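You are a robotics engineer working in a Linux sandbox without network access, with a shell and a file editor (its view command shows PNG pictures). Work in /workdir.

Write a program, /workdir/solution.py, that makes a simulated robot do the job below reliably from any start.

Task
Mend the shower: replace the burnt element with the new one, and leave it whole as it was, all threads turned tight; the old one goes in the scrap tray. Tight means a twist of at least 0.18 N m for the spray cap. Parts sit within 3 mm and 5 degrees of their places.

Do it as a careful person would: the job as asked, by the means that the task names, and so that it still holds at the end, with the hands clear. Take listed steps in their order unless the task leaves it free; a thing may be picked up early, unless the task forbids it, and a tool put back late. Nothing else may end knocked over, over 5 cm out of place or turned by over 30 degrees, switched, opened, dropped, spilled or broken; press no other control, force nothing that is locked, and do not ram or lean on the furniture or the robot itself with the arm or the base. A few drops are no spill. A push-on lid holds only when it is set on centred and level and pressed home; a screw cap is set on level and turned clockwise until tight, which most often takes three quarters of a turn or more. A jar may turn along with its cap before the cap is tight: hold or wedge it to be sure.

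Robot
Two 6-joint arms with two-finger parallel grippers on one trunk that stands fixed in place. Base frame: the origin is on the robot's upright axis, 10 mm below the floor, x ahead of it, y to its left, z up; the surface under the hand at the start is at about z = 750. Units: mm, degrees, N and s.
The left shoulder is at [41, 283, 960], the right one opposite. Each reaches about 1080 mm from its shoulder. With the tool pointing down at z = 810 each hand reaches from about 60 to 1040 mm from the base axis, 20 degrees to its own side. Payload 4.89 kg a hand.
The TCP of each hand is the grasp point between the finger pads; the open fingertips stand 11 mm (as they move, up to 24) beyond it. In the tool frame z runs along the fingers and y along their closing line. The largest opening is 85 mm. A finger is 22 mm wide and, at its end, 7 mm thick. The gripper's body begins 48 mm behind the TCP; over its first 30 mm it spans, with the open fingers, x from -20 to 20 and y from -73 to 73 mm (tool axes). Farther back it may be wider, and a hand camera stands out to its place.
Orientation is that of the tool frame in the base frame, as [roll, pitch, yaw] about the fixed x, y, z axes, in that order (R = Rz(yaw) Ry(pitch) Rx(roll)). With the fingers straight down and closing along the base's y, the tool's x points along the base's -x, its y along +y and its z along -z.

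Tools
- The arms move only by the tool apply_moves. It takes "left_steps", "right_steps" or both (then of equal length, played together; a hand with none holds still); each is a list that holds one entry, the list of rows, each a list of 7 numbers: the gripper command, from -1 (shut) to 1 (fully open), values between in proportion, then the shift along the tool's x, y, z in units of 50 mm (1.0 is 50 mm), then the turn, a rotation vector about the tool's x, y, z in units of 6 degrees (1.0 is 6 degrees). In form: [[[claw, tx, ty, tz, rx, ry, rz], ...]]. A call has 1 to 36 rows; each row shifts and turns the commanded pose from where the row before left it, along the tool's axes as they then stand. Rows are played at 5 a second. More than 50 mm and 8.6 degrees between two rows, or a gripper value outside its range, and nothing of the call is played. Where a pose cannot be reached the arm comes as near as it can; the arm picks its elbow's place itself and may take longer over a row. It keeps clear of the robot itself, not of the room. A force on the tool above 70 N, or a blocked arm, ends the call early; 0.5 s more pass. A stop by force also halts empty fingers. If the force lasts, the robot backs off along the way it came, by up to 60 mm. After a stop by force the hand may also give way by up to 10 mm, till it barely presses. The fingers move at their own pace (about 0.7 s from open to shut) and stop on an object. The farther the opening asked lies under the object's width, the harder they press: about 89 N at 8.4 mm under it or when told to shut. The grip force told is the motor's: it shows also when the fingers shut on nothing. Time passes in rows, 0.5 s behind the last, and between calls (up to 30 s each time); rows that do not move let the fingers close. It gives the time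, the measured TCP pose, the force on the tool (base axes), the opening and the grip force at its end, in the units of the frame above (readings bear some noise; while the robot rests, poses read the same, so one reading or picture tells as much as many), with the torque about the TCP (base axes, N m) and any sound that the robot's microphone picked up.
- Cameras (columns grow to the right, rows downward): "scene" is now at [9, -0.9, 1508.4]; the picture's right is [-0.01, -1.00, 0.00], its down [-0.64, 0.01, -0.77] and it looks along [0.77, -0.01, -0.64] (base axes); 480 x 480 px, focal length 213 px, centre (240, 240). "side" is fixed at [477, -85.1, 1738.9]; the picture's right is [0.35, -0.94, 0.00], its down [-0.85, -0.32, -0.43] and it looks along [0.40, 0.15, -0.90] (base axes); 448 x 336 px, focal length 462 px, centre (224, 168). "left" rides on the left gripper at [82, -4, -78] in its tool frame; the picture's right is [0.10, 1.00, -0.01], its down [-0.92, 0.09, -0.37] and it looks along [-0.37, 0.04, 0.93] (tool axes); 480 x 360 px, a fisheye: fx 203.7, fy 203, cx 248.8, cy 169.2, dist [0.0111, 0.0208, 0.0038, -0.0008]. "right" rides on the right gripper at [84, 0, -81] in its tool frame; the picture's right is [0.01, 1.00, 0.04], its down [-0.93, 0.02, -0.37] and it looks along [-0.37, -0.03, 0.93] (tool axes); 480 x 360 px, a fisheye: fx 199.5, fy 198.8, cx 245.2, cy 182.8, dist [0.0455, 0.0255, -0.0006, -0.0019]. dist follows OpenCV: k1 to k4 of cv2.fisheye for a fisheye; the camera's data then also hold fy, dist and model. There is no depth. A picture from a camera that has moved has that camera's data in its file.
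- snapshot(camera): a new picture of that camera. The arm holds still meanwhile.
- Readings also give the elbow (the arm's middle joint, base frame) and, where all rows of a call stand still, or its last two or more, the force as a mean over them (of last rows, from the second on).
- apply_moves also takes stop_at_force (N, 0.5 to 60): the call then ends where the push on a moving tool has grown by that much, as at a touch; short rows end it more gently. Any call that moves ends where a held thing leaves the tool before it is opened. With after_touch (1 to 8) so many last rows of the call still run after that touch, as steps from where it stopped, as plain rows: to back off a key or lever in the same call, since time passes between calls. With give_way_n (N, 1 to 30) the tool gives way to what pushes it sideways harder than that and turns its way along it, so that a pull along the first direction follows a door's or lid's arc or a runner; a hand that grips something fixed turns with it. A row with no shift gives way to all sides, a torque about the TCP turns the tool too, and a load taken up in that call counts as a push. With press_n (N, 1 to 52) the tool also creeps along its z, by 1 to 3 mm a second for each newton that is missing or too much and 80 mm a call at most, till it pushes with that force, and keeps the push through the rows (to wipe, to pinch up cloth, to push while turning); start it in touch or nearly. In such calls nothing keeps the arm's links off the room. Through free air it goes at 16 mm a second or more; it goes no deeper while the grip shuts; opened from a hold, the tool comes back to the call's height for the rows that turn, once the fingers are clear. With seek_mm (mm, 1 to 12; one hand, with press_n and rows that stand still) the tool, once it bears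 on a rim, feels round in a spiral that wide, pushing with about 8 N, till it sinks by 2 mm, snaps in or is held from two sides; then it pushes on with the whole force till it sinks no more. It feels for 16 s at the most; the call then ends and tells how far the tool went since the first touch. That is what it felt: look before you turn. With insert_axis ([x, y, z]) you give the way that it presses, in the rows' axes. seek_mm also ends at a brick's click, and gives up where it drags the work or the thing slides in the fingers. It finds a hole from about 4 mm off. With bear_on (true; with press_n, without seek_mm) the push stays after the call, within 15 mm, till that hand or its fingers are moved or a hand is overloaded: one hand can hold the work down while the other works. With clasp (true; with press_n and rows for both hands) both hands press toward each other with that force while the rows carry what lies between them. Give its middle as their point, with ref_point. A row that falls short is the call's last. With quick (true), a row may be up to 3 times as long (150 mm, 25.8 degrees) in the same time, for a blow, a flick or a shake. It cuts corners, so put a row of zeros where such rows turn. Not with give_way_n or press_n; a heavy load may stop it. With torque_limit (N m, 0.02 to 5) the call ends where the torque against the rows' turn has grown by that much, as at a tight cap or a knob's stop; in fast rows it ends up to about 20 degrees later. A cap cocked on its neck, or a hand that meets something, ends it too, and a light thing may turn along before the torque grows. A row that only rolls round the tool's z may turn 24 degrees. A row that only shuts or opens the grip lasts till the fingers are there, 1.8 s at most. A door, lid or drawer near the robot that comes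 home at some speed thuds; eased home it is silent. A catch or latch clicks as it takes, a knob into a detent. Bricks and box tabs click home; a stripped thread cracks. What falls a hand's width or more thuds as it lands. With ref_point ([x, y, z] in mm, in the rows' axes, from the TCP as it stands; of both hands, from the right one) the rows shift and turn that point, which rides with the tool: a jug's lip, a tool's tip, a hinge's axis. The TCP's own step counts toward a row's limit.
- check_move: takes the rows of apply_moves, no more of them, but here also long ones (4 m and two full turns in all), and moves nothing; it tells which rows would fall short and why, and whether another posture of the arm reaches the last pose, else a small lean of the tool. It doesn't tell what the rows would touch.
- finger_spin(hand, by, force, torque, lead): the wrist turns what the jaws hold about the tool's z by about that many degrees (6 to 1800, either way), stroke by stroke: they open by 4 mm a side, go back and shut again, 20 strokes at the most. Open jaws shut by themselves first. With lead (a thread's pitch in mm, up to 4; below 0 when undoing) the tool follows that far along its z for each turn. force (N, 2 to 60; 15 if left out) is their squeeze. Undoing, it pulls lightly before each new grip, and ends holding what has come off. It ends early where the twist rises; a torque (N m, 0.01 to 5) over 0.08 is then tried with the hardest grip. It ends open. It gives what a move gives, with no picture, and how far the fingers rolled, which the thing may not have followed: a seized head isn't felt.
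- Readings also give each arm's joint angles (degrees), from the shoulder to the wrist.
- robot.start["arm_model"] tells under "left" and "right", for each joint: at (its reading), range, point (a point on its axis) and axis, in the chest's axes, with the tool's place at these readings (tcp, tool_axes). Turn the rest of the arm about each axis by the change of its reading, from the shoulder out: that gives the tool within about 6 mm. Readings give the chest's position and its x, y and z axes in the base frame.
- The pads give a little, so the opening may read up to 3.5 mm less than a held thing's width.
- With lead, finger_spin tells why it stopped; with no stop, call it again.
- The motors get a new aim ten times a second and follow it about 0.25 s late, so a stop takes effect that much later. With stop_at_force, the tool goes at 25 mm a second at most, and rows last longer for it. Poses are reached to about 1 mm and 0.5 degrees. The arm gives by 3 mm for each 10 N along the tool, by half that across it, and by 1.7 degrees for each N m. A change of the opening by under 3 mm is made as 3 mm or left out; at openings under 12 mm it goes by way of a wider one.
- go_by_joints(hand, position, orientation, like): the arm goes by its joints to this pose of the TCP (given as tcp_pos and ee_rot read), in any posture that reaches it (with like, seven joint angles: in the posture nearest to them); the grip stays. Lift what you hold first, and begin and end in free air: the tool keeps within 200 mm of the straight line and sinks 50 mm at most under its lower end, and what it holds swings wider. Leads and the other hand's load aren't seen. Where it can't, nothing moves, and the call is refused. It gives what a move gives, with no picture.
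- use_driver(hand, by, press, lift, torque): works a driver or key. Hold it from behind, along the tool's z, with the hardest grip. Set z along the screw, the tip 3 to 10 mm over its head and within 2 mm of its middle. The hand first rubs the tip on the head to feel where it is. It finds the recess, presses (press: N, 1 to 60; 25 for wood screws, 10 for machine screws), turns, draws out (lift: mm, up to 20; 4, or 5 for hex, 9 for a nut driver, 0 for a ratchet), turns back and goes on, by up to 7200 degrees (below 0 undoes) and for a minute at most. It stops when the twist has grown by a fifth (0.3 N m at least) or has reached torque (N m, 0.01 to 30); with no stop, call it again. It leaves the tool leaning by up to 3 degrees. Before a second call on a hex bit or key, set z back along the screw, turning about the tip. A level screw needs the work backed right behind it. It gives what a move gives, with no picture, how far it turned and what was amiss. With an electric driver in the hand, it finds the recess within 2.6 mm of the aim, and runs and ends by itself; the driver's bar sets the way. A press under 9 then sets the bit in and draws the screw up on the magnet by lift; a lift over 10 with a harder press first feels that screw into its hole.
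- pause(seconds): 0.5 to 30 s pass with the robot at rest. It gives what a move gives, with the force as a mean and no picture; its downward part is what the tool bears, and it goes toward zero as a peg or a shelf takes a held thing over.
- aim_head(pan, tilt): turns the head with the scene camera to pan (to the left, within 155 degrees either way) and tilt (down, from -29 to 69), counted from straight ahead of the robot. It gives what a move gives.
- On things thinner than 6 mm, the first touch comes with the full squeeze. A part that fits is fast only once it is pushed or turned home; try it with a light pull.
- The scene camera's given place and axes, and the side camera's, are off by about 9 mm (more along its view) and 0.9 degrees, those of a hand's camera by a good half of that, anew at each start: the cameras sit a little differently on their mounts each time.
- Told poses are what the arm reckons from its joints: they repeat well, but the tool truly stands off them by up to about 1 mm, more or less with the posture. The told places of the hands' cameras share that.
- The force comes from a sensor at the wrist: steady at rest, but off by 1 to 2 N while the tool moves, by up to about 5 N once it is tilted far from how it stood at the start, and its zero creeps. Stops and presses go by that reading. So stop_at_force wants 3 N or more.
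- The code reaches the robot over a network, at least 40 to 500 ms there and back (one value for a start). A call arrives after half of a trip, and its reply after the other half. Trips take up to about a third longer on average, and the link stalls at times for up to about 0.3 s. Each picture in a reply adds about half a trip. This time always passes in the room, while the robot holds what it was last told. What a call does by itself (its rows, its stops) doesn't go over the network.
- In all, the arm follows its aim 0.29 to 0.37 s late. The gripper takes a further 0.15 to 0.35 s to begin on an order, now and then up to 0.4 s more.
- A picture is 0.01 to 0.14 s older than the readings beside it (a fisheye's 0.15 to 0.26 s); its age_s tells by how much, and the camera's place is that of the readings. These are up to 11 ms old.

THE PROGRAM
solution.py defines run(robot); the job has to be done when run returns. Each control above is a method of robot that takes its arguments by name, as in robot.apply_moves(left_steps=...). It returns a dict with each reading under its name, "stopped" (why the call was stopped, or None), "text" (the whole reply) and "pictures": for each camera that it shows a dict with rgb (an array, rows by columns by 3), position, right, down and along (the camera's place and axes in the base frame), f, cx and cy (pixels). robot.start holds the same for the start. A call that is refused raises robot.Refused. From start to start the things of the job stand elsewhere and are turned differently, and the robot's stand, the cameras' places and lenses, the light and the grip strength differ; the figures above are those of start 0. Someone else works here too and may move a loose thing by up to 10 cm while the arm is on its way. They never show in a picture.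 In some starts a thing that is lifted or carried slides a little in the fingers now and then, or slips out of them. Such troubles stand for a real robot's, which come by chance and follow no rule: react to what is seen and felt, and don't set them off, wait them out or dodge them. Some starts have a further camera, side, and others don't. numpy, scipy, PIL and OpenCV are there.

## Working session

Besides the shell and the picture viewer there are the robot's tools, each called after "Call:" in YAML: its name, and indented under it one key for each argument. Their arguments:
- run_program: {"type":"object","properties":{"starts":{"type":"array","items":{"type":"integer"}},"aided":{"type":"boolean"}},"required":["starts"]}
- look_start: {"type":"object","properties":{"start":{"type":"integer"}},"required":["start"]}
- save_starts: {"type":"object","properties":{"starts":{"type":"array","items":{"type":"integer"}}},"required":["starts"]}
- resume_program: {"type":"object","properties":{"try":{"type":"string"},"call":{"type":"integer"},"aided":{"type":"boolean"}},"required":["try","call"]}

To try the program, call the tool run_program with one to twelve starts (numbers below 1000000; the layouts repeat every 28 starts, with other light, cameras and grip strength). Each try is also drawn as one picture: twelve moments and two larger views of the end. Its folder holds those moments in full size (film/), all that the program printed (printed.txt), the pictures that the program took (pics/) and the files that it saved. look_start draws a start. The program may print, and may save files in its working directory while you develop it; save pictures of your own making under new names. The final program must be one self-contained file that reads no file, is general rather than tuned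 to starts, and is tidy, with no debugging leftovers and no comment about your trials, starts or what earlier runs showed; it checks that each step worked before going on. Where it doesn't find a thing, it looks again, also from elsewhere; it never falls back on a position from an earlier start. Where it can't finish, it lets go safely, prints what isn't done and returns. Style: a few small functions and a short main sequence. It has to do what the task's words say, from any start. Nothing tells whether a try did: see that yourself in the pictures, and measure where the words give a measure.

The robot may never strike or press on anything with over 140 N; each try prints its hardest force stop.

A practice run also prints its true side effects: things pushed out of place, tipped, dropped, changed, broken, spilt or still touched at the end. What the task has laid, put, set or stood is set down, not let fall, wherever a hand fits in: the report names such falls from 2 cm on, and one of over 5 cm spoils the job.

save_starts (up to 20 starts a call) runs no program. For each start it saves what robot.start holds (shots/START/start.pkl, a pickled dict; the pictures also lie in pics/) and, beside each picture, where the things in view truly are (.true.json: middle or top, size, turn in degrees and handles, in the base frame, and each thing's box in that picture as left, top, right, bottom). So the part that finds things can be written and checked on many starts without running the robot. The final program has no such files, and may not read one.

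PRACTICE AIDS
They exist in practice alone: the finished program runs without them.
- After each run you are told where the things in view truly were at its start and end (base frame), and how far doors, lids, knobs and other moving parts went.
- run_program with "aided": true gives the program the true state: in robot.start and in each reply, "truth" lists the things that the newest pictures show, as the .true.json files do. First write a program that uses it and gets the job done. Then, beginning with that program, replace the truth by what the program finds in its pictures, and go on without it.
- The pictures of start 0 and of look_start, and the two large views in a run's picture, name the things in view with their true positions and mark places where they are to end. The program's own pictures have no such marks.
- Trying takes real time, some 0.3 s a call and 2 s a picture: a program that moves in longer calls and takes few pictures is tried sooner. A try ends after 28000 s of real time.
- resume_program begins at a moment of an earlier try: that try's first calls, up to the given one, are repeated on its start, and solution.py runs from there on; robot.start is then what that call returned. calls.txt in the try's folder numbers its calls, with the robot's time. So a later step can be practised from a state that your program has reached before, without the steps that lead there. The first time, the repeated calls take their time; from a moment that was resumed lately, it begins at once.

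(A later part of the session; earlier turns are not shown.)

View /workdir/v/a.png

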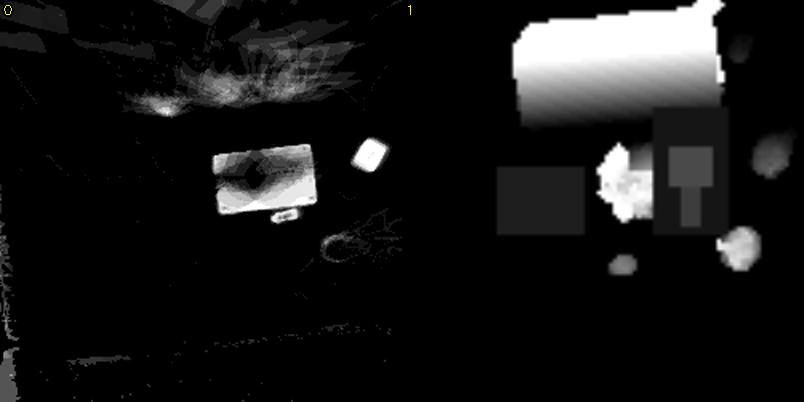

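```bash
cd /workdir && wc -l src/*.py && cat src/a_geom.py src/b_view.py
```

```text
  138 src/a_geom.py
  107 src/b_view.py
  144 src/c_table.py
  177 src/d_parts.py
  174 src/e_hand.py
  206 src/f_handling.py
  271 src/g_job.py
 1217 total
"""Mend the electric shower: open it, swap the heating element, close it again.

Lengths are in mm, angles in degrees, poses are 4 x 4 matrices in the base frame.
A part's pose sits in the middle of its top, with z running down its axis to its foot.
"""
import functools
import itertools

import cv2
import numpy as np
from numpy.linalg import inv, norm
from scipy import ndimage
from scipy.optimize import least_squares, minimize
from scipy.spatial.transform import Rotation

X, Y, Z = np.eye(3)


class Trouble(Exception):
    """A step did not work."""


# ---------------------------------------------------------------- geometry

def unit(v):
    v = np.asarray(v, float)
    return v / np.maximum(norm(v, axis=-1, keepdims=True), 1e-9)


def heading(v):
    return np.degrees(np.arctan2(v[1], v[0]))


def level(degrees):
    return np.array([np.cos(np.radians(degrees)), np.sin(np.radians(degrees)), 0.])


def wrap(angle, period=360.):
    return (angle + period / 2) % period - period / 2


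def at_height(p, z):
    return np.array([p[0], p[1], z], float)


def pose(p, axes=np.eye(3)):
    T = np.eye(4)
    T[:3, :3], T[:3, 3] = axes, p
    return T


def origin(T):
    return T[..., :3, 3]


def axis(T):
    return T[..., :3, 2]


def turn(vector):
    """The pose of a turn about a vector, by its length."""
    return pose(0., cv2.Rodrigues(np.radians(vector))[0])


def turn_between(a, b):
    """The vector, in the axes of pose a, of the turn that leads to pose b."""
    return Rotation.from_matrix(a[:3, :3].T @ b[:3, :3]).as_rotvec(degrees=True)


def leant(T, lean, toward):
    """A pose tipped about its origin, so that what pointed down leans toward a heading."""
    return pose(origin(T)) @ turn(lean * level(toward - 90)) @ pose(-origin(T)) @ T


def frame(p, x, z):
    """The pose at p with the given z, and an x as near as can be to the given one."""
    y = unit(np.cross(z, x))
    return pose(p, np.column_stack([np.cross(y, unit(z)), y, unit(z)]))


def down(p, yaw=0.):
    """The pose at p whose z points down; at yaw 0 a hand's camera is on the robot's side."""
    return frame(p, -level(yaw), -Z)


def between(a, b, roll=0., step=40., swing=8.):
    """The poses that lead from a (left out) to b, with a further roll about their own z."""
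    spin = turn_between(a, b)
    n = int(max(norm(origin(b) - origin(a)) / step, norm(spin + roll * Z) / swing)) + 1
    return np.array([pose(t * (origin(b) - origin(a))) @ a @ turn(t * spin) @ turn(t * roll * Z)
                     for t in np.arange(1, n + 1) / n])


def climb(score, steps, rounds=2):
    """The offsets, of about the size of the steps, at which a score is highest, and that score."""
    free = np.diag(np.asarray(steps, float))[np.nonzero(steps)]
    x = np.zeros(len(free))
    for size in .4 ** np.arange(rounds):
        corners = x + size * np.vstack([0 * x, np.eye(len(x))])
        x = minimize(lambda x: -score(x @ free), x, method='Nelder-Mead',
                     options=dict(initial_simplex=corners, xatol=.03, fatol=np.inf)).x
    return x @ free, score(x @ free)


def nudged(T, offsets):
    """A pose shifted along and turned about its own axes."""
    return T @ pose(offsets[:3]) @ turn(offsets[3:6])


def shoulder(side):
    return np.array([60., 420. * side, 960.])


def arm_posture(side, poses):
    """Elbow-up postures for tool poses (side: 1 left, -1 right).

    Gives the slack (negative out of reach or beyond a joint's range), the corners of
    the links from the elbow to the wrist, and the angle of the last joint."""
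    base, tx, tz = shoulder(side), poses[:, :3, 0], axis(poses)
    wrist3 = origin(poses) - 242 * tz
    d = wrist3 - base
    far = np.maximum(norm(d[:, :2], axis=1), 135)
    pan = np.arctan2(d[:, 1], d[:, 0]) + side * np.arcsin(134 / far)
    u = np.column_stack([np.cos(pan), np.sin(pan), 0 * pan])
    v = np.cross(Z, u)
    a = unit(np.cross(tz, v))
    wrist2 = wrist3 - 100 * a
    out, up = np.sum((wrist2 - base) * u, 1), wrist2[:, 2] - base[2]
    span = np.hypot(out, up)
    bend = np.arccos(np.clip((span ** 2 - 425 ** 2 - 392.2 ** 2) / (2 * 425 * 392.2), -1, 1))
    lift = np.arctan2(out, up) - np.arctan2(392.2 * np.sin(bend), 425 + 392.2 * np.cos(bend))
    elbow = base + 425 * (np.sin(lift)[:, None] * u + np.cos(lift)[:, None] * Z)
    pitch = np.degrees(lift + bend + np.arctan2(a[:, 2], np.sum(a * u, 1)))
    sway = np.degrees(np.arcsin(np.clip(np.sum(tz * v, 1), -1, 1)))
    roll = np.degrees(np.arctan2(-np.sum(np.cross(a, tx) * tz, 1), -np.sum(a * tx, 1)))
    slack = np.min([816.5 - span, far - 260, 3 * (150 - np.degrees(bend)), 3 * (150 - abs(pitch - 103)),
                    3 * (70 - abs(sway)), 3 * (171 - abs(roll))], axis=0)
    return slack, np.stack([elbow, wrist2 + 134 * side * v, wrist2, wrist3], axis=1), roll


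# ---------------------------------------------------------------- cameras

def blur(image, sigma):
    return cv2.GaussianBlur(np.float32(image), (0, 0), sigma)


def disc(radius):
    return cv2.getStructuringElement(cv2.MORPH_ELLIPSE, (2 * radius + 1,) * 2)


def patch(centre, reach, step, across=X, along=Y):
    """A square grid of points about a centre."""
    s = np.arange(-reach, reach + step / 2, step)
    return centre + s[:, None, None] * across + s[None, :, None] * along


class View:
    """A picture of a hand's fisheye camera, with the correction of its seat and its white."""

    def __init__(self, picture, mount, white):
        self.rgb = np.ascontiguousarray(picture['rgb'], np.uint8)
        self.grey = np.float32(self.rgb).mean(2)
        self.mount, self.white = mount, white
        self.told = frame(picture['position'], picture['right'], picture['along'])
        self.focal = np.array([picture['f'], picture['fy']])
        self.centre = np.array([picture['cx'], picture['cy']]) - .5
        self.dist = np.r_[np.array(picture['dist'])[::-1], 1.]
        self.correct()

    def correct(self):
        seat = nudged(self.told, self.mount)
        self.place, self.axes = origin(seat), seat[:3, :3]

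    def project(self, points):
        local = (np.asarray(points) - self.place) @ self.axes
        off = np.maximum(np.hypot(local[..., 0], local[..., 1]), 1e-9)
        angle = np.minimum(np.arctan2(off, local[..., 2]), 1.6)
        scale = angle * np.polyval(self.dist, angle ** 2) / off
        return local[..., :2] * scale[..., None] * self.focal + self.centre

    def rays(self, pixels):
        flat = (np.asarray(pixels, float) - self.centre) / self.focal
        angles = np.linspace(0, 1.6, 801)
        angle = np.interp(norm(flat, axis=-1), angles * np.polyval(self.dist, angles ** 2), angles)[..., None]
        return np.concatenate([unit(flat) * np.sin(angle), np.cos(angle)], axis=-1) @ self.axes.T

    def sample(self, image, grid, outside=0.):
        """What an image made from this picture shows at a grid of points in the room."""
        return cv2.remap(np.float32(image), np.float32(self.project(grid)), None, cv2.INTER_LINEAR,
                         borderValue=(outside,) * 4)

    def lit(self):
        """The pixels that are clear of the black fingers and corners."""
        dark = cv2.morphologyEx(np.uint8(blur(self.rgb.max(2), 1) < 35), cv2.MORPH_OPEN, disc(3))
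        return cv2.dilate(dark, disc(7)) == 0

    def warmth(self):
        """About 1 for the element's orange, 0 for grey and black, -1 for the cup's blue."""
        r, g, b = cv2.split(np.float32(blur(self.rgb, .6) / self.white))
        return 2.8 * (r - b) / (r + g + b + .3)

    def features(self):
        points, codes = cv2.SIFT_create(contrastThreshold=.02, enable_precise_upscale=True).detectAndCompute(
            np.uint8(self.grey), np.uint8(self.lit))
        return np.array([k.pt for k in points]), np.sqrt(codes / codes.sum(1, keepdims=True))


def crossings(a, b, in_a, in_b):
    """Where the rays of matched points in two views meet, how far off, and by how many pixels they miss."""
    ra, rb, base = a.rays(in_a), b.rays(in_b), b.place - a.place
    normal = np.cross(ra, rb)
    size = np.maximum(np.sum(normal ** 2, 1), 1e-9)
    far = np.array([np.sum(np.cross(base, r) * normal, 1) / size for r in (rb, ra)])
    miss = a.focal[0] * (normal @ base) / np.sqrt(size) / np.maximum(norm(far, axis=0), 1e-9)
    return a.place + far[0][:, None] * ra, far.min(0), miss


def matches(a, b):
    (in_a, code_a), (in_b, code_b) = a.features, b.features
    unlike = 1 - code_a @ code_b.T
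    best, two = unlike.argmin(1), np.partition(unlike, 1, axis=1)
    sure = (unlike.argmin(0)[best] == np.arange(len(best))) & (two[:, 0] < .6 * two[:, 1])
    in_a, in_b = in_a[sure], in_b[best[sure]]
    _, far, miss = crossings(a, b, in_a, in_b)
    sound = (far > 60) & (far < 2000) & (abs(miss) < 4 + 2000 / np.maximum(far, 1))
    return a, b, in_a[sound], in_b[sound]


def calibrate(views, mounts):
    """Corrects the seats of both hand cameras so that their pictures agree; gives the points that they share."""
    pairs = [matches(a, b) for a, b in itertools.combinations(views, 2) if norm(a.place - b.place) > 40]
    pairs = [pair for pair in pairs if len(pair[2]) >= 8]

    def errors(x):
        mounts[:] = x.reshape(2, 6)
        for view in views:
            view.correct()
        return np.concatenate([crossings(*pair)[2] / .3 for pair in pairs] + list(mounts / np.repeat([5, .5], 3)))

    for tolerance in (5, 1):
        errors(least_squares(errors, mounts.flatten(), loss='cauchy', f_scale=tolerance, max_nfev=12).x)
    return np.concatenate([points[abs(miss) < 1] for points, _, miss in (crossings(*pair) for pair in pairs)])
```

```bash
cd /workdir && cat src/c_table.py src/d_parts.py
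```

```text
# ---------------------------------------------------------------- the table and what stands on it

ROUGH_TABLE = 745.
TALLEST = 290.


def grain(view, grid, within):
    """The fine texture that a view shows on a plane, inside a mask."""
    ok = (view.sample(within, grid) > .99) & (norm(grid - view.place, axis=-1) < 900)
    shade = view.sample(np.log(blur(view.grey, .8) + 10), grid) * ok
    fine, coarse = (blur(shade, s) / (blur(ok, s) + 1e-6) for s in (1, 3))
    return np.tanh((fine - coarse) / .015) * ok


def on_table(view, image):
    """The usual value of an image over the middle of the table."""
    middle = patch(np.array([750, 0, ROUGH_TABLE]), 240, 8, X, 2 * Y)
    return np.median(view.sample(image, middle)[view.sample(view.lit, middle) > .99], axis=0)


def plain_regions(view):
    """Numbers the regions of a picture that have the table's tint and no sharp edge in them."""
    shade = np.log(np.float32(view.rgb) + 10)
    fine = blur(shade, 1.1) - blur(shade, 3)
    slope = norm([cv2.Sobel(fine, -1, 1, 0), cv2.Sobel(fine, -1, 0, 1)], axis=0).max(2) / 8
    tint = (blur(shade, 1.5) - on_table(view, shade)).std(2)
    faint = max(.007, 2.8 * on_table(view, slope))
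    edge = ndimage.binary_propagation(slope > 2 * faint, np.ones((3, 3)), slope > faint)
    plain = np.uint8(~edge & (tint < .09) & view.lit & (view.grey < 250))
    return cv2.dilate(np.uint16(ndimage.label(cv2.erode(plain, disc(4)))[0]), disc(4))


def table_height(views, guess=ROUGH_TABLE):
    """The height of the plane on which the textures of all views fall together."""
    plain = [plain_regions(view) > 0 for view in views]

    def agreement(z):
        grid = patch(np.array([750, 0, z]), 450, 5)
        grains = np.array([grain(view, grid, mask) for view, mask in zip(views, plain)])
        return np.sum(grains.sum(0) ** 2) / np.sum(grains ** 2)

    for step in (8, 2, .5):
        guess = max(guess + step * np.arange(-5, 6), key=agreement)
    return guess


def largest(mask):
    blobs = ndimage.label(mask)[0]
    return mask & (blobs == np.bincount(blobs.ravel(), mask.ravel()).argmax())


def hull(mask):
    return cv2.fillConvexPoly(np.zeros(mask.shape, np.uint8), cv2.convexHull(cv2.findNonZero(np.uint8(mask))), 1) > 0


def bare_table(views, grid):
    """For each view, where on the table's plane it sees the bare top: plain, and grained as in the others."""
    regions = [plain_regions(view) for view in views]
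    grains = [grain(view, grid, r > 0) for view, r in zip(views, regions)]
    for view, region, own in zip(views, regions, grains):
        rest, number = sum(grains) - own, np.int32(np.rint(view.sample(region, grid)) * (own != 0))
        terms = own * rest, own ** 2, rest ** 2, own != 0
        both, a, b, size = (np.bincount(number.ravel(), t.ravel())[number] + 1e-9 for t in terms)
        whole = both / np.sqrt(a * b) > .42 + 3 / np.sqrt(size)
        both, a, b, size = (blur(t, 4) + 1e-9 for t in terms)
        yield ndimage.binary_opening(whole & (both / np.sqrt(a * b) > .3), disc(3))


def spot_oblong(views, centre, reach, hue, half, within):
    """Searches a level plane for an oblong of a hue: how well it matches, its middle and its long direction."""
    grid, flat, votes, seen, found = patch(centre, reach, 4), patch(0 * Z, 160, 4), 0, .01, []
    for view in views:
        tone, depth, _ = cv2.split(cv2.cvtColor(view.sample(view.rgb / view.white, grid), cv2.COLOR_RGB2HSV))
        lit = view.sample(view.lit, grid)
        votes, seen = votes + lit * (depth > .3) * (abs(wrap(tone - hue)) < 14), seen + lit
    image = np.float32(np.clip(2.5 * votes / seen - .5, 0, 1) * within(grid))
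    for degrees in range(0, 180, 5):
        out = np.maximum(abs(flat @ level(degrees)) - half[0], abs(flat @ level(degrees + 90)) - half[1])
        match = cv2.filter2D(image, -1, (out < 0) / np.sum(out < 0) - (abs(out - 20) < 10) / np.sum(abs(out - 20) < 10))
        found.append((match.max(), grid.reshape(-1, 3)[match.argmax()], level(degrees)))
    return max(found, key=lambda f: f[0])


def before_leaflet(points, layers):
    """Which cells lie in the free air over the leaflet's leaning front, found as a plane among the points."""
    points = points[(abs(points[:, 2] - layers[0, 0, 0, 2] - 160) < 130) & (points[:, 0] < 1400)]
    trio = points[np.random.default_rng(0).integers(len(points), size=(3, 500))]
    normals = unit(np.cross(trio[1] - trio[0], trio[2] - trio[0]))
    near = (abs(points @ normals.T - np.sum(normals * trio[0], 1)) < 5) & (abs(abs(normals[:, 2]) - .35) < .2)
    on = points[near[:, near.sum(0).argmax()]]
    normal = np.linalg.svd(on - on.mean(0), full_matrices=False)[2][2]
    ahead, along = (layers - on.mean(0)) @ normal * np.sign(normal[2]), unit(np.cross(normal, Z))
    first, last = np.percentile(on @ along, [1, 99]) + [-40, 40]
    return (ahead > 8) & (ahead[0] < 30) & (layers @ along > first) & (layers @ along < last)


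def behind(view, image, grid, layers):
    """What an image on the table's grid holds behind the points of the layers, as seen from a view."""
    eye, corner = view.place, grid[0, 0]
    feet = eye + (layers - eye) * (corner[2] - eye[2]) / (layers[..., 2:] - eye[2])
    return np.array([cv2.remap(np.float32(image), where, None, cv2.INTER_LINEAR)
                     for where in np.float32((feet - corner)[..., 1::-1] / 4)])


class Relief:
    """A height map of the table: whatever the pictures do not see the bare top through is solid."""

    def __init__(self, views, points, table):
        grid = patch(np.array([800, 0, table]), 800, 4)[75:-75]
        self.cells = patch(np.array([800, 0, table]), 800, 10)[30:-30]
        layers = np.array([self.cells + h * Z for h in np.arange(0, TALLEST, 10)])
        bares = list(bare_table(views, grid))
        top = hull(largest(ndimage.binary_opening(sum(bares) > 1, disc(3))))
        counts = sum(behind(view, np.dstack([bare, top * view.sample(view.lit & (view.grey < 250), grid)]), grid, layers)
                     for view, bare in zip(views, bares))
        through, seen = counts[..., 0], counts[..., 1]
        solid = through < np.clip(.27 * seen, .9, np.where(layers[..., 2] < table + 100, 3.5, 1.9))
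        solid &= ~before_leaflet(points, layers)
        self.inland = cv2.resize(4 * ndimage.distance_transform_edt(top), self.cells.shape[1::-1])
        self.plainness = through[0] / (seen[0] + 1)
        self.height = np.zeros(self.inland.shape)
        layer = foot = ndimage.binary_dilation(ndimage.binary_opening(solid[0] & (self.inland > 30)))
        for k in range(len(solid)):
            layer = solid[k] & foot & ndimage.binary_dilation(layer)
            self.height[layer] = 10 * k + 10

    def settle(self, middle, along, half, height):
        """Puts a known height in the place of the estimate, over an oblong."""
        flat = self.cells - middle
        self.height[(abs(flat @ along) < half[0]) & (abs(flat @ np.cross(Z, along)) < half[1])] = height
        self.air = 10 * ndimage.distance_transform_edt(np.arange(0, 450, 10) > self.height[..., None])

    def distance(self, points):
        index = np.moveaxis(points - self.cells[0, 0], -1, 0) / 10
        return ndimage.map_coordinates(self.air, index, order=1, mode='nearest')

    def within(self, points):
        return self.at(self.inland, points) > 10

    def at(self, image, points):
        """What an image on the map's cells holds under the points."""
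        return ndimage.map_coordinates(image, np.moveaxis(points - self.cells[0, 0], -1, 0)[:2] / 10, order=1)


# ---------------------------------------------------------------- the parts, by their looks

SPRAY_HOLES = np.array([r * level(360 * k / n) for r, n in ((6, 6), (13, 12), (20, 24)) for k in range(n)])
CIRCLE = np.array([level(a) for a in range(0, 360, 15)])
PINS = 6.5 * np.array([X, -X])
STANDING, LYING, GRIPPED = (2, 2, 0, 0, 0, 0), (0, 3, 3, 8, 0, 0), (2, 0, 2, 0, 3, 0)


def placed(T, points):
    return points @ T[:3, :3].T + origin(T)


class Part:
    """A round part of the shower. Its pieces are cylinders: from, to (counted from its top), radius, tone."""

    def __init__(self, size):
        self.size, self.pose = size, None
        self.length *= size
        self.pieces = np.array(self.pieces) * [size, size, size, 1]
        self.width, self.radius = 2 * self.pieces[0, 2], self.pieces[:, 2].max()
        self.to_middle = pose(self.length / 2 * Z)

    @property
    def middle(self):
        return origin(self.pose @ self.to_middle)

    def lying(self, middle, degrees):
        return frame(middle, Z, level(degrees)) @ inv(self.to_middle)

    def drawing(self, view, T, corner, shape):
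        """The part's tones as a view would show them, three times enlarged."""
        canvas, eye = np.zeros(shape, np.float32), (view.place - origin(T)) @ axis(T)
        for start, end, radius, tone in sorted(self.pieces, key=lambda p: -abs(np.clip(eye, p[0], p[1]) - eye)):
            rims = placed(T, np.vstack([radius * CIRCLE + start * Z, radius * CIRCLE + end * Z]))
            outline = cv2.convexHull(np.int32(16 * (3 * (view.project(rims) - corner) + 1)))
            cv2.fillConvexPoly(canvas, outline, tone, shift=4)
        return canvas

    def fit(self, views, T, steps):
        """How well the part matches the views (up to 1) at its best pose near T, and that pose."""
        middle, crops = T @ self.to_middle, []
        for view in views:
            half = int(view.focal[0] * (self.length / 2 + 22) / norm(origin(middle) - view.place))
            centre = np.rint(view.project(origin(middle)))
            crop = cv2.getRectSubPix(np.float32(self.tone(view)), (2 * half + 1,) * 2, centre)
            crops.append((view, centre - half, cv2.resize(crop, None, fx=3, fy=3)))

        def score(x):
            total = 0
            for view, corner, crop in crops:
                drawn = self.drawing(view, nudged(middle, x) @ inv(self.to_middle), corner, crop.shape)
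                near = cv2.dilate(drawn, np.ones((19, 19), np.uint8)) > 0
                a, b = drawn[near], crop[near]
                if len(a):
                    total += np.mean((a - a.mean()) * b) / (a.std() * np.hypot(b.std(), .1) + 1e-9)
            return total / len(crops)

        x, match = climb(score, steps)
        return match, nudged(middle, x) @ inv(self.to_middle)

    def spot(self, views, centre, reach, within):
        """The pose, on its side on the table about a centre, in which the part matches the views best."""
        grid, flat, found = patch(centre + self.radius * Z, reach, 1.5), patch(0 * Z, 45, 1.5), []
        weights = [view.sample(view.lit, grid) / norm(grid - view.place, axis=-1) ** 4 + 1e-16 for view in views]
        image = np.average([view.sample(self.tone(view), grid) for view in views], axis=0, weights=weights)
        image = np.float32(image * within(grid))
        for degrees in range(0, 360, 15):
            along, across = flat @ level(degrees) + self.length / 2, abs(flat @ level(degrees + 90))
            stencil = blur(sum(t * ((along > a) & (along <= b) & (across < r)) for a, b, r, t in self.pieces), 1.3)
            near = (along > -10) & (along < self.pieces[-1, 1] + 10) & (across < self.radius + 10)
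            stencil = np.float32((stencil - stencil[near].mean()) * near)
            mean, square = (cv2.filter2D(i, -1, np.float32(near / near.sum())) for i in (image, image ** 2))
            match = cv2.filter2D(image, -1, stencil / norm(stencil)) / np.sqrt(square - mean ** 2 + .01)
            found.append((match.max(), self.lying(grid.reshape(-1, 3)[match.argmax()], degrees)))
        return max(found, key=lambda f: f[0])[1]

    def find(self, views, centre, reach, within):
        """Searches the table about a centre: how well the part matches, and its pose."""
        T = self.spot(views, centre, reach, within)
        middle = origin(T @ self.to_middle)
        guesses = [(T, LYING), (self.lying(middle, heading(-axis(T))), LYING),
                   (down(at_height(middle, centre[2] + self.length)), STANDING)]
        views = sorted(views, key=lambda v: norm(v.place - middle) / (v.sample(v.lit, patch(middle, 30, 10)).mean() + .01))
        return max((self.fit(views[:3], *guess) for guess in guesses), key=lambda f: f[0])


class Element(Part):
    name, length, squeeze, depth = 'new element', 57., 8, -8
    pieces = [(0, 13, 11.5, 1), (13, 42.5, 10.8, .35), (42.5, 46.7, 13, 1)]

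    def tone(self, view):
        return np.clip(view.warmth, 0, 1)

    def pin_marks(self, view, T):
        """How much brass a view shows where the pins would be, for each of 180 degrees of roll."""
        r, g, _ = cv2.split(blur(view.rgb, .6) / view.white)
        brass = g - .5 * r
        pins = self.size * np.vstack([PINS + z * Z for z in np.arange(49, 56.5)])
        points = np.array([placed(T @ turn(roll * Z), pins) for roll in range(180)])
        return view.sample(blur(brass, .8) - blur(brass, 3), points).mean(1)


class BurntElement(Element):
    name, depth = 'burnt element', -5

    def tone(self, view):
        return np.clip(1.5 - 3 * view.grey / view.white.mean(), 0, 1)


class Cup(Part):
    name, length, squeeze, depth = 'heating cup', 55., 4, 12
    pieces = [(0, 55, 19, 1)]

    def tone(self, view):
        return np.clip(-1.6 * view.warmth - .1, 0, 1)


class Cap(Part):
    name, length, squeeze, depth = 'spray cap', 62., 5, 16
    pieces = [(0, 62, 27.5, 1)]

    def fit(self, views, T, steps):
        match, T, _ = spot_holes(views[0], T, 12, [self.size])
        return match, fit_holes(views, T, self.size, [*np.divide(steps[:5], 3), 2, 0])[0]

    def find(self, views, centre, reach, within):
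        return max((spot_holes(view, down(centre + self.length * Z), reach, [self.size])[:2] for view in views),
                   key=lambda f: f[0])


def spot_holes(view, T, reach, sizes):
    """Searches the plane of a pose for the cap's spray holes: how well they match, their pose and size."""
    grid, found = patch(origin(T), reach + 25, .5, T[:3, 0], T[:3, 1]), []
    shade = blur(np.log(view.sample(view.grey, grid) + 5), 1.8)
    xx, xy, yy = (cv2.Sobel(shade, -1, a, b) for a, b in ((2, 0), (1, 1), (0, 2)))
    dots = blur(np.tanh(np.maximum((xx + yy) / 2 - np.hypot((xx - yy) / 2, xy), 0) / .018), 1.2)
    for size, spin in itertools.product(sizes, range(-28, 30, 4)):
        stencil = np.zeros((101, 101), np.float32)
        stencil[tuple(np.int32(50.5 + 2 * size * placed(turn(spin * Z), SPRAY_HOLES)).T[:2])] = .11
        _, match, _, (col, row) = cv2.minMaxLoc(cv2.filter2D(dots, -1, blur(stencil, 1.5) - blur(stencil, 4)))
        found.append((match, pose(grid[row, col], T[:3, :3]) @ turn(spin * Z), size))
    return max(found, key=lambda f: f[0])


def fit_holes(views, T, size, steps):
    """The cap's pose and size at which its spray holes lie best on the dark dots."""
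    shades = [np.log(view.grey + 5) for view in views]
    darks = [np.minimum(blur(shade, 2.5) - blur(shade, .8), .3) for shade in shades]

    def score(x):
        holes = placed(nudged(T, x), SPRAY_HOLES[None] * (size + x[6]))
        return np.mean([view.sample(dark, holes) for view, dark in zip(views, darks)])

    x, _ = climb(score, steps, 3)
    return nudged(T, x), size + x[6]


def nearest_to_rays(views, points):
    """The point at which the rays from the views through their points meet."""
    squares = [np.eye(3) - np.outer(*[unit(p - view.place)] * 2) for view, p in zip(views, points)]
    return np.linalg.solve(sum(squares), sum(square @ p for square, p in zip(squares, points)))


def fit_socket(views, T, size):
    """How well the socket's two brass rings match near a pose, and their pose, with x along their line."""
    def score(x, T):
        rings, holes = (placed(nudged(T, x), size * (PINS[:, None] + r * CIRCLE)) for r in (2.8, .8))
        return np.mean([view.sample(glow, rings) - view.sample(glow, holes) for view, glow in zip(views, glows)])

    glows = [np.clip(blur(view.rgb / view.white @ [1, 0, -.8], .5), 0, .3) for view in views]
    tries = [nudged(T, [x, y, z, 0, 0, roll]) for x, y, z, roll in
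             itertools.product((-1, 1), (-1, 1), np.arange(-6, 7, 1.5), range(0, 180, 10))]
    T = max(tries, key=lambda T: score(np.zeros(6), T))
    x, match = climb(lambda x: score(x, T), [.6, .6, 1, 0, 0, 5], 3)
    return match, nudged(T, x)
```

```bash
cd /workdir && cat src/e_hand.py src/f_handling.py
```

```text
# ---------------------------------------------------------------- the arms

OPEN = 85.
HAND_BALLS = [(0, 45, -60, 30), (0, -45, -60, 30), (0, 0, -90, 42), (0, 0, -135, 48), (0, 0, -185, 48),
              (-35, 0, -80, 25), (84, 0, -85, 30), (45, 0, -110, 30)]


class Hand:
    """An arm with its gripper and camera; load is the part that it holds, hold that part's pose in the tool."""

    def __init__(self, bench, name, side, mount):
        self.bench, self.name, self.side, self.mount = bench, name, side, mount
        self.white, self.opening, self.load, self.hold = np.ones(3, np.float32), OPEN, None, None
        self.read(bench.robot.start)

    def read(self, reply):
        axes = Rotation.from_euler('xyz', reply[f'{self.name}_ee_rot'], degrees=True).as_matrix()
        self.pose = pose(reply[f'{self.name}_tcp_pos'], axes)
        self.force, self.torque, self.width, self.grip = (
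            np.array(reply[f'{self.name}_{key}']) for key in ('contact_force', 'torque', 'gripper_width', 'grasp_force'))

    def play(self, poses=(), rest=2, **options):
        """Moves through the poses, then rests for some rows; tells why it stopped early, if it did."""
        claw, path = self.opening / 42.5 - 1, [self.pose, *poses]
        rows = [[claw, *origin(inv(a) @ b) / 50, *turn_between(a, b) / 6] for a, b in zip(path, path[1:])]
        rows = np.array(rows + [[claw, 0, 0, 0, 0, 0, 0]] * rest)
        self.heard = ''
        for some in np.array_split(rows, (len(rows) + 35) // 36):
            reply = self.bench.robot.apply_moves(**{f'{self.name}_steps': [some.tolist()]}, **options)
            self.heard += ''.join(line for line in reply['text'].splitlines() if 'heard' in line)
            self.bench.read(reply)
            if reply['stopped']:
                return reply['stopped']

    def follow(self, poses):
        """Moves through free air and settles on the last pose."""
        stopped = self.play(poses)
        if not stopped and (norm(origin(self.pose - poses[-1])) > .4 or norm(turn_between(self.pose, poses[-1])) > .3):
            stopped = self.play(between(self.pose, poses[-1]))
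        if stopped:
            raise Trouble(f'the {self.name} arm was {stopped}')

    def move(self, goal):
        self.follow(self.route(self.pose, goal))

    def feel(self, goal, force=5., step=4.):
        """Creeps toward a pose; tells whether it met something on the way."""
        return bool(self.play(between(self.pose, goal, step=step), rest=1, stop_at_force=force))

    def jaws(self, opening):
        self.opening = min(opening, OPEN)
        self.play(rest=3)

    def grasp(self, part):
        self.jaws(part.width - part.squeeze)
        if self.grip < 5 or self.width > 2 * part.radius + 4:
            self.release(part)
            raise Trouble(f'the fingers did not get hold of the {part.name}')
        self.load, self.hold = part, inv(self.pose) @ part.pose

    def release(self, part):
        self.load = None
        self.jaws(2 * part.radius + 14)

    def look(self):
        return View(self.bench.robot.snapshot(camera=self.name)['pictures'][self.name], self.mount, self.white)

    def balls(self, poses, whole=True):
        """Centres and radii of balls that cover the arm; if whole, its fingers and load too."""
        own = list(HAND_BALLS)
        if whole:
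            own += [(0, s * (self.opening / 2 + y), z, 18) for s in (1, -1) for y, z in ((4, 8), (15, -25))]
            if self.load:
                own.append((*origin(self.hold @ self.load.to_middle), np.hypot(self.load.radius, self.load.length / 2)))
        own, links = np.array(own, float), arm_posture(self.side, poses)[1]
        forearm = np.linspace(links[:, 0], links[:, 1], 7, axis=1)
        centres = origin(poses)[:, None] + np.einsum('nij,bj->nbi', poses[:, :3, :3], own[:, :3])
        return np.concatenate([centres, forearm, links[:, 2:]], axis=1), np.r_[own[:, 3], [58] * 9]

    def room(self, poses, whole=True):
        """The free space around the arm at each pose; far below zero where the pose is out of reach."""
        centres, radii = self.balls(poses, whole)
        free = self.bench.relief.distance(centres)
        for part in self.bench.loose_parts():
            gap = norm(centres - part.middle, axis=-1) - np.hypot(part.radius, part.length / 2)
            at_work = ~np.bool_(whole) & (norm(origin(poses) - part.middle, axis=-1, keepdims=True) < 60)
            free = np.where(at_work, free, np.minimum(free, gap))
        if whole:
            other = self.bench.other(self)
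            theirs, sizes = other.balls(other.pose[None])
            free = np.minimum(free, np.min(norm(centres[:, :, None] - theirs[0], axis=-1) - sizes, axis=-1))
        slack = arm_posture(self.side, poses)[0]
        return np.where(slack > 0, np.min(free - radii, axis=1), slack - 200)

    def easiest(self, options, back=0., whole=False):
        """Of (cost, pose) options the best pose that has room, also some way back along its z; else None."""
        costs, poses = map(np.array, zip(*options))
        room = np.minimum(self.room(poses, whole), self.room(poses @ pose(-back * Z), whole))
        best = np.argmin(costs + np.maximum(30 - room, 0) ** 2 / 100)
        return poses[best] if room[best] > -5 else None

    def outward(self, point):
        return heading(point - shoulder(self.side))

    def raised(self, T, z):
        """A pose lifted to a height, and leant outward as far as the arm needs for that."""
        T = pose(max(z - T[2, 3], 0) * Z) @ T
        tries = np.array([leant(T, lean, self.outward(origin(T))) for lean in range(0, 60, 4)])
        return tries[np.argmax(np.minimum(arm_posture(self.side, tries)[0], 6))]

    def route(self, *stations):
        """Straight legs through the stations, with the wrist rolling the way that its range allows."""
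        legs = []
        for a, b in zip(stations, stations[1:]):
            roll = arm_posture(self.side, np.array([a, *between(a, b)]))[2]
            legs.append(between(a, b, roll[-1] - np.unwrap(roll, period=360)[-1], 30))
        return np.concatenate(legs)

    def travel(self, goal):
        """Goes to a pose by the lowest arch that is clear."""
        lowest = self.bench.table + (170 if norm(origin(goal - self.pose)[:2]) > 120 else 50)
        routes = [self.route(self.pose, self.raised(self.pose, z), self.raised(goal, z), goal)
                  for z in np.arange(lowest, self.bench.table + TALLEST + 150, 30)]
        route = min(routes, key=lambda r: np.sum(np.maximum(25 - self.room(r), 0) ** 2) + 10 * len(r))
        if self.room(route).min() < min(0, *self.room(np.array([self.pose, goal]))) - 20:
            raise Trouble(f'the {self.name} arm has no clear way')
        self.follow(route)

    def rest(self):
        self.travel(down([480, 400 * self.side, self.bench.table + TALLEST + 100]))

    def look_at(self, point):
        """A picture from as nearly above a point as there is room for."""
        options = [(far / 40 + lean / 8 + norm(turn_between(self.pose, down(point, yaw))) / 90,
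                    leant(down(point, yaw), lean, self.outward(point)) @ pose([-70, 0, -far]))
                   for far in (120, 170, 230, 300) for lean in (0, 15, 30, 45) for yaw in range(0, 360, 30)]
        goal = self.easiest(options, whole=True)
        if goal is None:
            raise Trouble(f'the {self.name} camera cannot get over the place')
        self.travel(goal)
        return self.look()


class Bench:
    """The robot and all that it has found out about the work."""

    def __init__(self, robot):
        self.robot, self.mounts, self.parts = robot, np.zeros((2, 6)), []
        self.hands = Hand(self, 'left', 1, self.mounts[0]), Hand(self, 'right', -1, self.mounts[1])

    def other(self, hand):
        return self.hands[hand is self.hands[0]]

    def nearer(self, point):
        return self.hands[int(point[1] < 0)]

    def holder(self, part):
        return next((hand for hand in self.hands if hand.load is part), None)

    def loose_parts(self):
        return [part for part in self.parts if part.pose is not None and not self.holder(part)]

    def read(self, reply):
        for hand in self.hands:
            hand.read(reply)
        for hand in self.hands:
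            part = hand.load
            if part:
                part.pose = hand.pose @ hand.hold
                if hand.grip < 4:
                    hand.load = part.pose = None
                    raise Trouble(f'the {part.name} slipped out of the fingers')


# ---------------------------------------------------------------- finding and handling the parts

SURVEY = [(640, 130, 1120, 25, 0, 0), (810, 150, 1100, 0, -8, 0), (880, 300, 1100, -90, 15, 0),
          (900, 480, 1110, -140, 20, 0), (780, 480, 1110, 0, 35, 90), (600, 330, 1130, 0, 40, -90)]
MATCH = .6


def survey(bench):
    """Pictures of the whole table from both hands, taken high above it."""
    views = []
    for (x, y, z, yaw, lean, toward), hand in itertools.product(SURVEY, bench.hands):
        hand.move(leant(down([x, hand.side * y, z], hand.side * yaw), lean, hand.side * toward))
        views.append(hand.look())
    return views


def locate(bench, part, hand=None):
    """Finds a part on the table: near where it was, else by a new survey."""
    for _ in range(3):
        if part.pose is None:
            for each in bench.hands:
                each.rest()
            part.pose = part.find(survey(bench), np.array([750, 0, bench.table]), 680, bench.relief.within)[1]
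            hand = None
        place = at_height(part.middle, bench.table)
        hand = hand or bench.nearer(place)
        bench.other(hand).rest()
        match, found = part.find([hand.look_at(part.middle)], place, 150, bench.relief.within)
        part.pose = found if match > MATCH else None
        if match > MATCH and norm((part.middle - place)[:2]) < 35:
            return
    raise Trouble(f'the {part.name} was not found')


def top_grips(hand, part):
    """Ways to take a standing part from above."""
    if axis(part.pose)[2] > -.9:
        return None
    place = origin(part.pose) - part.depth * Z
    return hand.easiest([(abs(yaw) / 60, down(place, yaw)) for yaw in range(-170, 180, 10)], 60)


def side_grips(hand, part, ways=(1,)):
    """Ways to take a lying part across its middle, with its foot toward the camera (1) or away from it (-1)."""
    options = []
    for way, lean, swing in itertools.product(ways, range(0, 28, 4), (0, -45, 45, -90, 90)):
        T = leant(frame(part.middle, way * axis(part.pose), -Z), lean, hand.outward(part.middle) + swing)
        across = np.cross(axis(T), way * axis(part.pose))
        T = frame(part.middle, np.cross(across, axis(T)), axis(T))
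        options.append((lean / 6 + 10 * abs(T[2, 1]) + (way < 0), T @ pose(-(14 + 18 * abs(T[2, 1])) * Z)))
    return hand.easiest(options, 50)


def pick(hand, part, grips, clear):
    """Takes a part off the table, looking at it again from above it and with the fingers around it."""
    steps = STANDING if axis(part.pose)[2] < -.9 else LYING
    grip = grips(hand, part)
    if grip is None:
        raise Trouble(f'the {hand.name} hand has no room to take the {part.name}')
    hand.opening = min(2 * part.radius + clear, OPEN)
    hand.travel(grip @ pose(-50 * Z))
    for leeway in (15, 4):
        match, seen = part.fit([hand.look()], part.pose, steps)
        if match < MATCH or norm(origin(seen - part.pose)) > leeway:
            hand.move(grip @ pose(-50 * Z))
            raise Trouble(f'the {part.name} is no longer where it was')
        grip = (pose(origin(seen - part.pose)) if steps is STANDING else seen @ inv(part.pose)) @ grip
        part.pose = seen
        if leeway > 4:
            hand.move(grip @ pose(-50 * Z))
            if hand.feel(grip, 4):
                hand.move(hand.pose @ pose(-3 * Z))
    if norm(origin(hand.pose - grip)) > 10:
        hand.move(grip @ pose(-50 * Z))
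        raise Trouble(f'the fingers did not get down beside the {part.name}')
    hand.grasp(part)
    hand.hold = in_jaws(hand.hold, part)
    hand.move(hand.pose @ pose(-45 * Z))


def in_jaws(hold, part):
    """A hold as the closed jaws make it: the part's axis midway between them, its y along the tool's."""
    along = unit(axis(hold) * [1, 0, 1])
    return frame(origin(hold @ part.to_middle) * [1, 0, 1], np.cross(Y, along), along) @ inv(part.to_middle)


def inspect(hand):
    """Looks how the load sits in the fingers; gives that hold, or None if it is not seen well."""
    match, seen = hand.load.fit([hand.look()], hand.pose @ hand.hold, GRIPPED)
    return inv(hand.pose) @ seen if match > MATCH else None


def free_spots(bench, wish):
    """(cost, place) for places on the table that are well clear of all things, cheaper near a wish."""
    relief = bench.relief
    gap = 10 * ndimage.distance_transform_edt((relief.height == 0) & (blur(relief.plainness, 1.5) > .4))
    for part in bench.loose_parts():
        gap = np.minimum(gap, norm((relief.cells - part.middle)[..., :2], axis=-1) - part.radius)
    cost = norm((relief.cells - wish)[..., :2], axis=-1) / 80 - np.minimum(gap, 130) / 15 - np.minimum(relief.inland, 150) / 25
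    fit = ((gap > 50) & (relief.inland > 70))[::3, ::3]
    return sorted(zip(cost[::3, ::3][fit], relief.cells[::3, ::3][fit]), key=lambda spot: spot[0])[:80]


def set_down(hand, goal):
    """Lowers the load to about a pose of the tool until it bears, lets go and draws back."""
    if goal is None:
        raise Trouble(f'there is no room to set the {hand.load.name} down')
    part = hand.load
    hand.travel(pose(40 * Z) @ goal)
    if not (hand.feel(pose(7 * Z) @ goal, 4) or hand.feel(pose(-12 * Z) @ goal, 4, 1.5)):
        raise Trouble(f'the {part.name} found nothing to stand on')
    hand.release(part)
    hand.move(hand.pose @ pose(-50 * Z))


def park(hand):
    """Stands the load on a free place on the hand's own side."""
    bench, part = hand.bench, hand.load
    wish = np.array([660, bench.seat[1, 3] + 220 * hand.side, 0])
    options = [(cost + abs(yaw) / 60, down(place + part.length * Z, yaw) @ inv(hand.hold))
               for cost, place in free_spots(bench, wish) for yaw in (0, -45, 45, -90, 90)]
    set_down(hand, hand.easiest(options, 120))


def pass_over_table(hand, part):
    """Takes a lying part and lays it where the other hand can take it with ease."""
    bench = hand.bench
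    pick(hand, part, functools.partial(side_grips, ways=(1, -1)), 14)
    options = [(cost + abs(wrap(way - 180)) / 60, part.lying(place + part.radius * Z, way))
               for cost, place in free_spots(bench, np.array([600, 0, 0])) for way in range(60, 301, 30)
               if norm((place - shoulder(-bench.worker.side))[:2]) < 850]
    flip = turn(180 * Z * (hand.hold[2, 0] > 0))
    set_down(hand, hand.easiest([(cost, T @ flip @ inv(hand.hold)) for cost, T in options], 60))


def meeting_place(bench):
    """Where over the table the hands can meet: the lowest place that has room for both arms."""
    def cost(place):
        room = min(hand.room(np.array([facing(hand, place, lean, roll) @ pose(-back * Z) for lean in (45, 57)
                                       for roll in (-90, 0, 90) for back in (20, 100)]), False).min()
                   for hand in bench.hands)
        room = min(room, bench.relief.distance(place[None])[0] - 50)
        return place[2] + 20 * max(25 - room, 0) + 2 * max(130 - bench.relief.at(bench.relief.inland, place[None])[0], 0)

    return min((np.array([x, y, bench.table + z]) for x in (620, 560, 500, 440) for y in (0, -60, 60)
                for z in range(140, 380, 40)), key=cost)


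def facing(hand, place, lean, roll=0.):
    """A tool pose that leans toward the other hand; at a roll of 90 the camera is underneath."""
    return leant(down(place), lean, -90 * hand.side) @ turn(roll * hand.side * Z)


def hand_over(giver, taker):
    """Passes the load between a hand that has it across its middle and one that has it by its top."""
    part, place = giver.load, meeting_place(giver.bench)
    by_top = taker if abs(axis(giver.hold)[2]) < .7 else giver
    across = giver.bench.other(by_top)
    target = facing(by_top, place, 45) @ inv(part.to_middle)
    grips = {by_top: target @ pose(min(part.depth, -2) * Z),
             across: facing(across, origin(target @ pose(max(part.length / 2, min(part.depth, -2) + 36) * Z)), 45, 90)
             @ pose(-14 * Z)}
    shown = frame(origin(target), np.cross(grips[giver][:3, 1], axis(target)), axis(target))
    taker.rest()
    giver.travel(shown @ inv(giver.hold))
    taker.opening = min(2 * part.radius + 26, OPEN)
    taker.travel(grips[taker] @ pose(-70 * Z))
    if not isinstance(part, BurntElement):
        match, seen = part.fit([giver.look(), taker.look()], part.pose, (2, 1, 2, 0, 3, 0))
        if match < MATCH:
            raise Trouble(f'the {part.name} was not seen in the fingers')
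        giver.hold = inv(giver.pose) @ seen
        giver.move(shown @ inv(giver.hold))
    if taker.feel(grips[taker], 6):
        taker.move(grips[taker] @ pose(-70 * Z))
        raise Trouble(f'the hands touched in passing the {part.name}')
    taker.move(grips[taker])
    taker.grasp(part)
    taker.hold = in_jaws(taker.hold, part)
    giver.release(part)
    giver.move(giver.pose @ pose(-80 * Z))


def measure_pins(hand):
    """Shows the element to the other camera from opposite sides; gives its hold, with x along its pins."""
    part, other, place = hand.load, hand.bench.other(hand), meeting_place(hand.bench)
    flange = pose(part.pieces[-1, 1] * Z)
    hold = inspect(hand)
    if hold is None:
        raise Trouble(f'the {part.name} was not seen in the fingers')
    other.opening = OPEN
    centres, marks = [], 0
    for roll in (-90, 90):
        hand.move(facing(hand, place, 57, roll) @ pose(-(hold @ flange)[2, 3] * Z))
        other.move(facing(other, place, 57, 90) @ pose(-32 * Z))
        view = other.look()
        match, seen = part.fit([view], hand.pose @ hold, STANDING)
        if match < MATCH:
            raise Trouble(f'the pins of the {part.name} were not seen')
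        centres.append(origin(inv(hand.pose) @ seen))
        marks = marks + part.pin_marks(view, seen)
    other.move(other.pose @ pose(-70 * Z))
    other.rest()
    return pose(np.mean(centres, axis=0), hold[:3, :3]) @ turn(np.argmax(marks) * Z)
```

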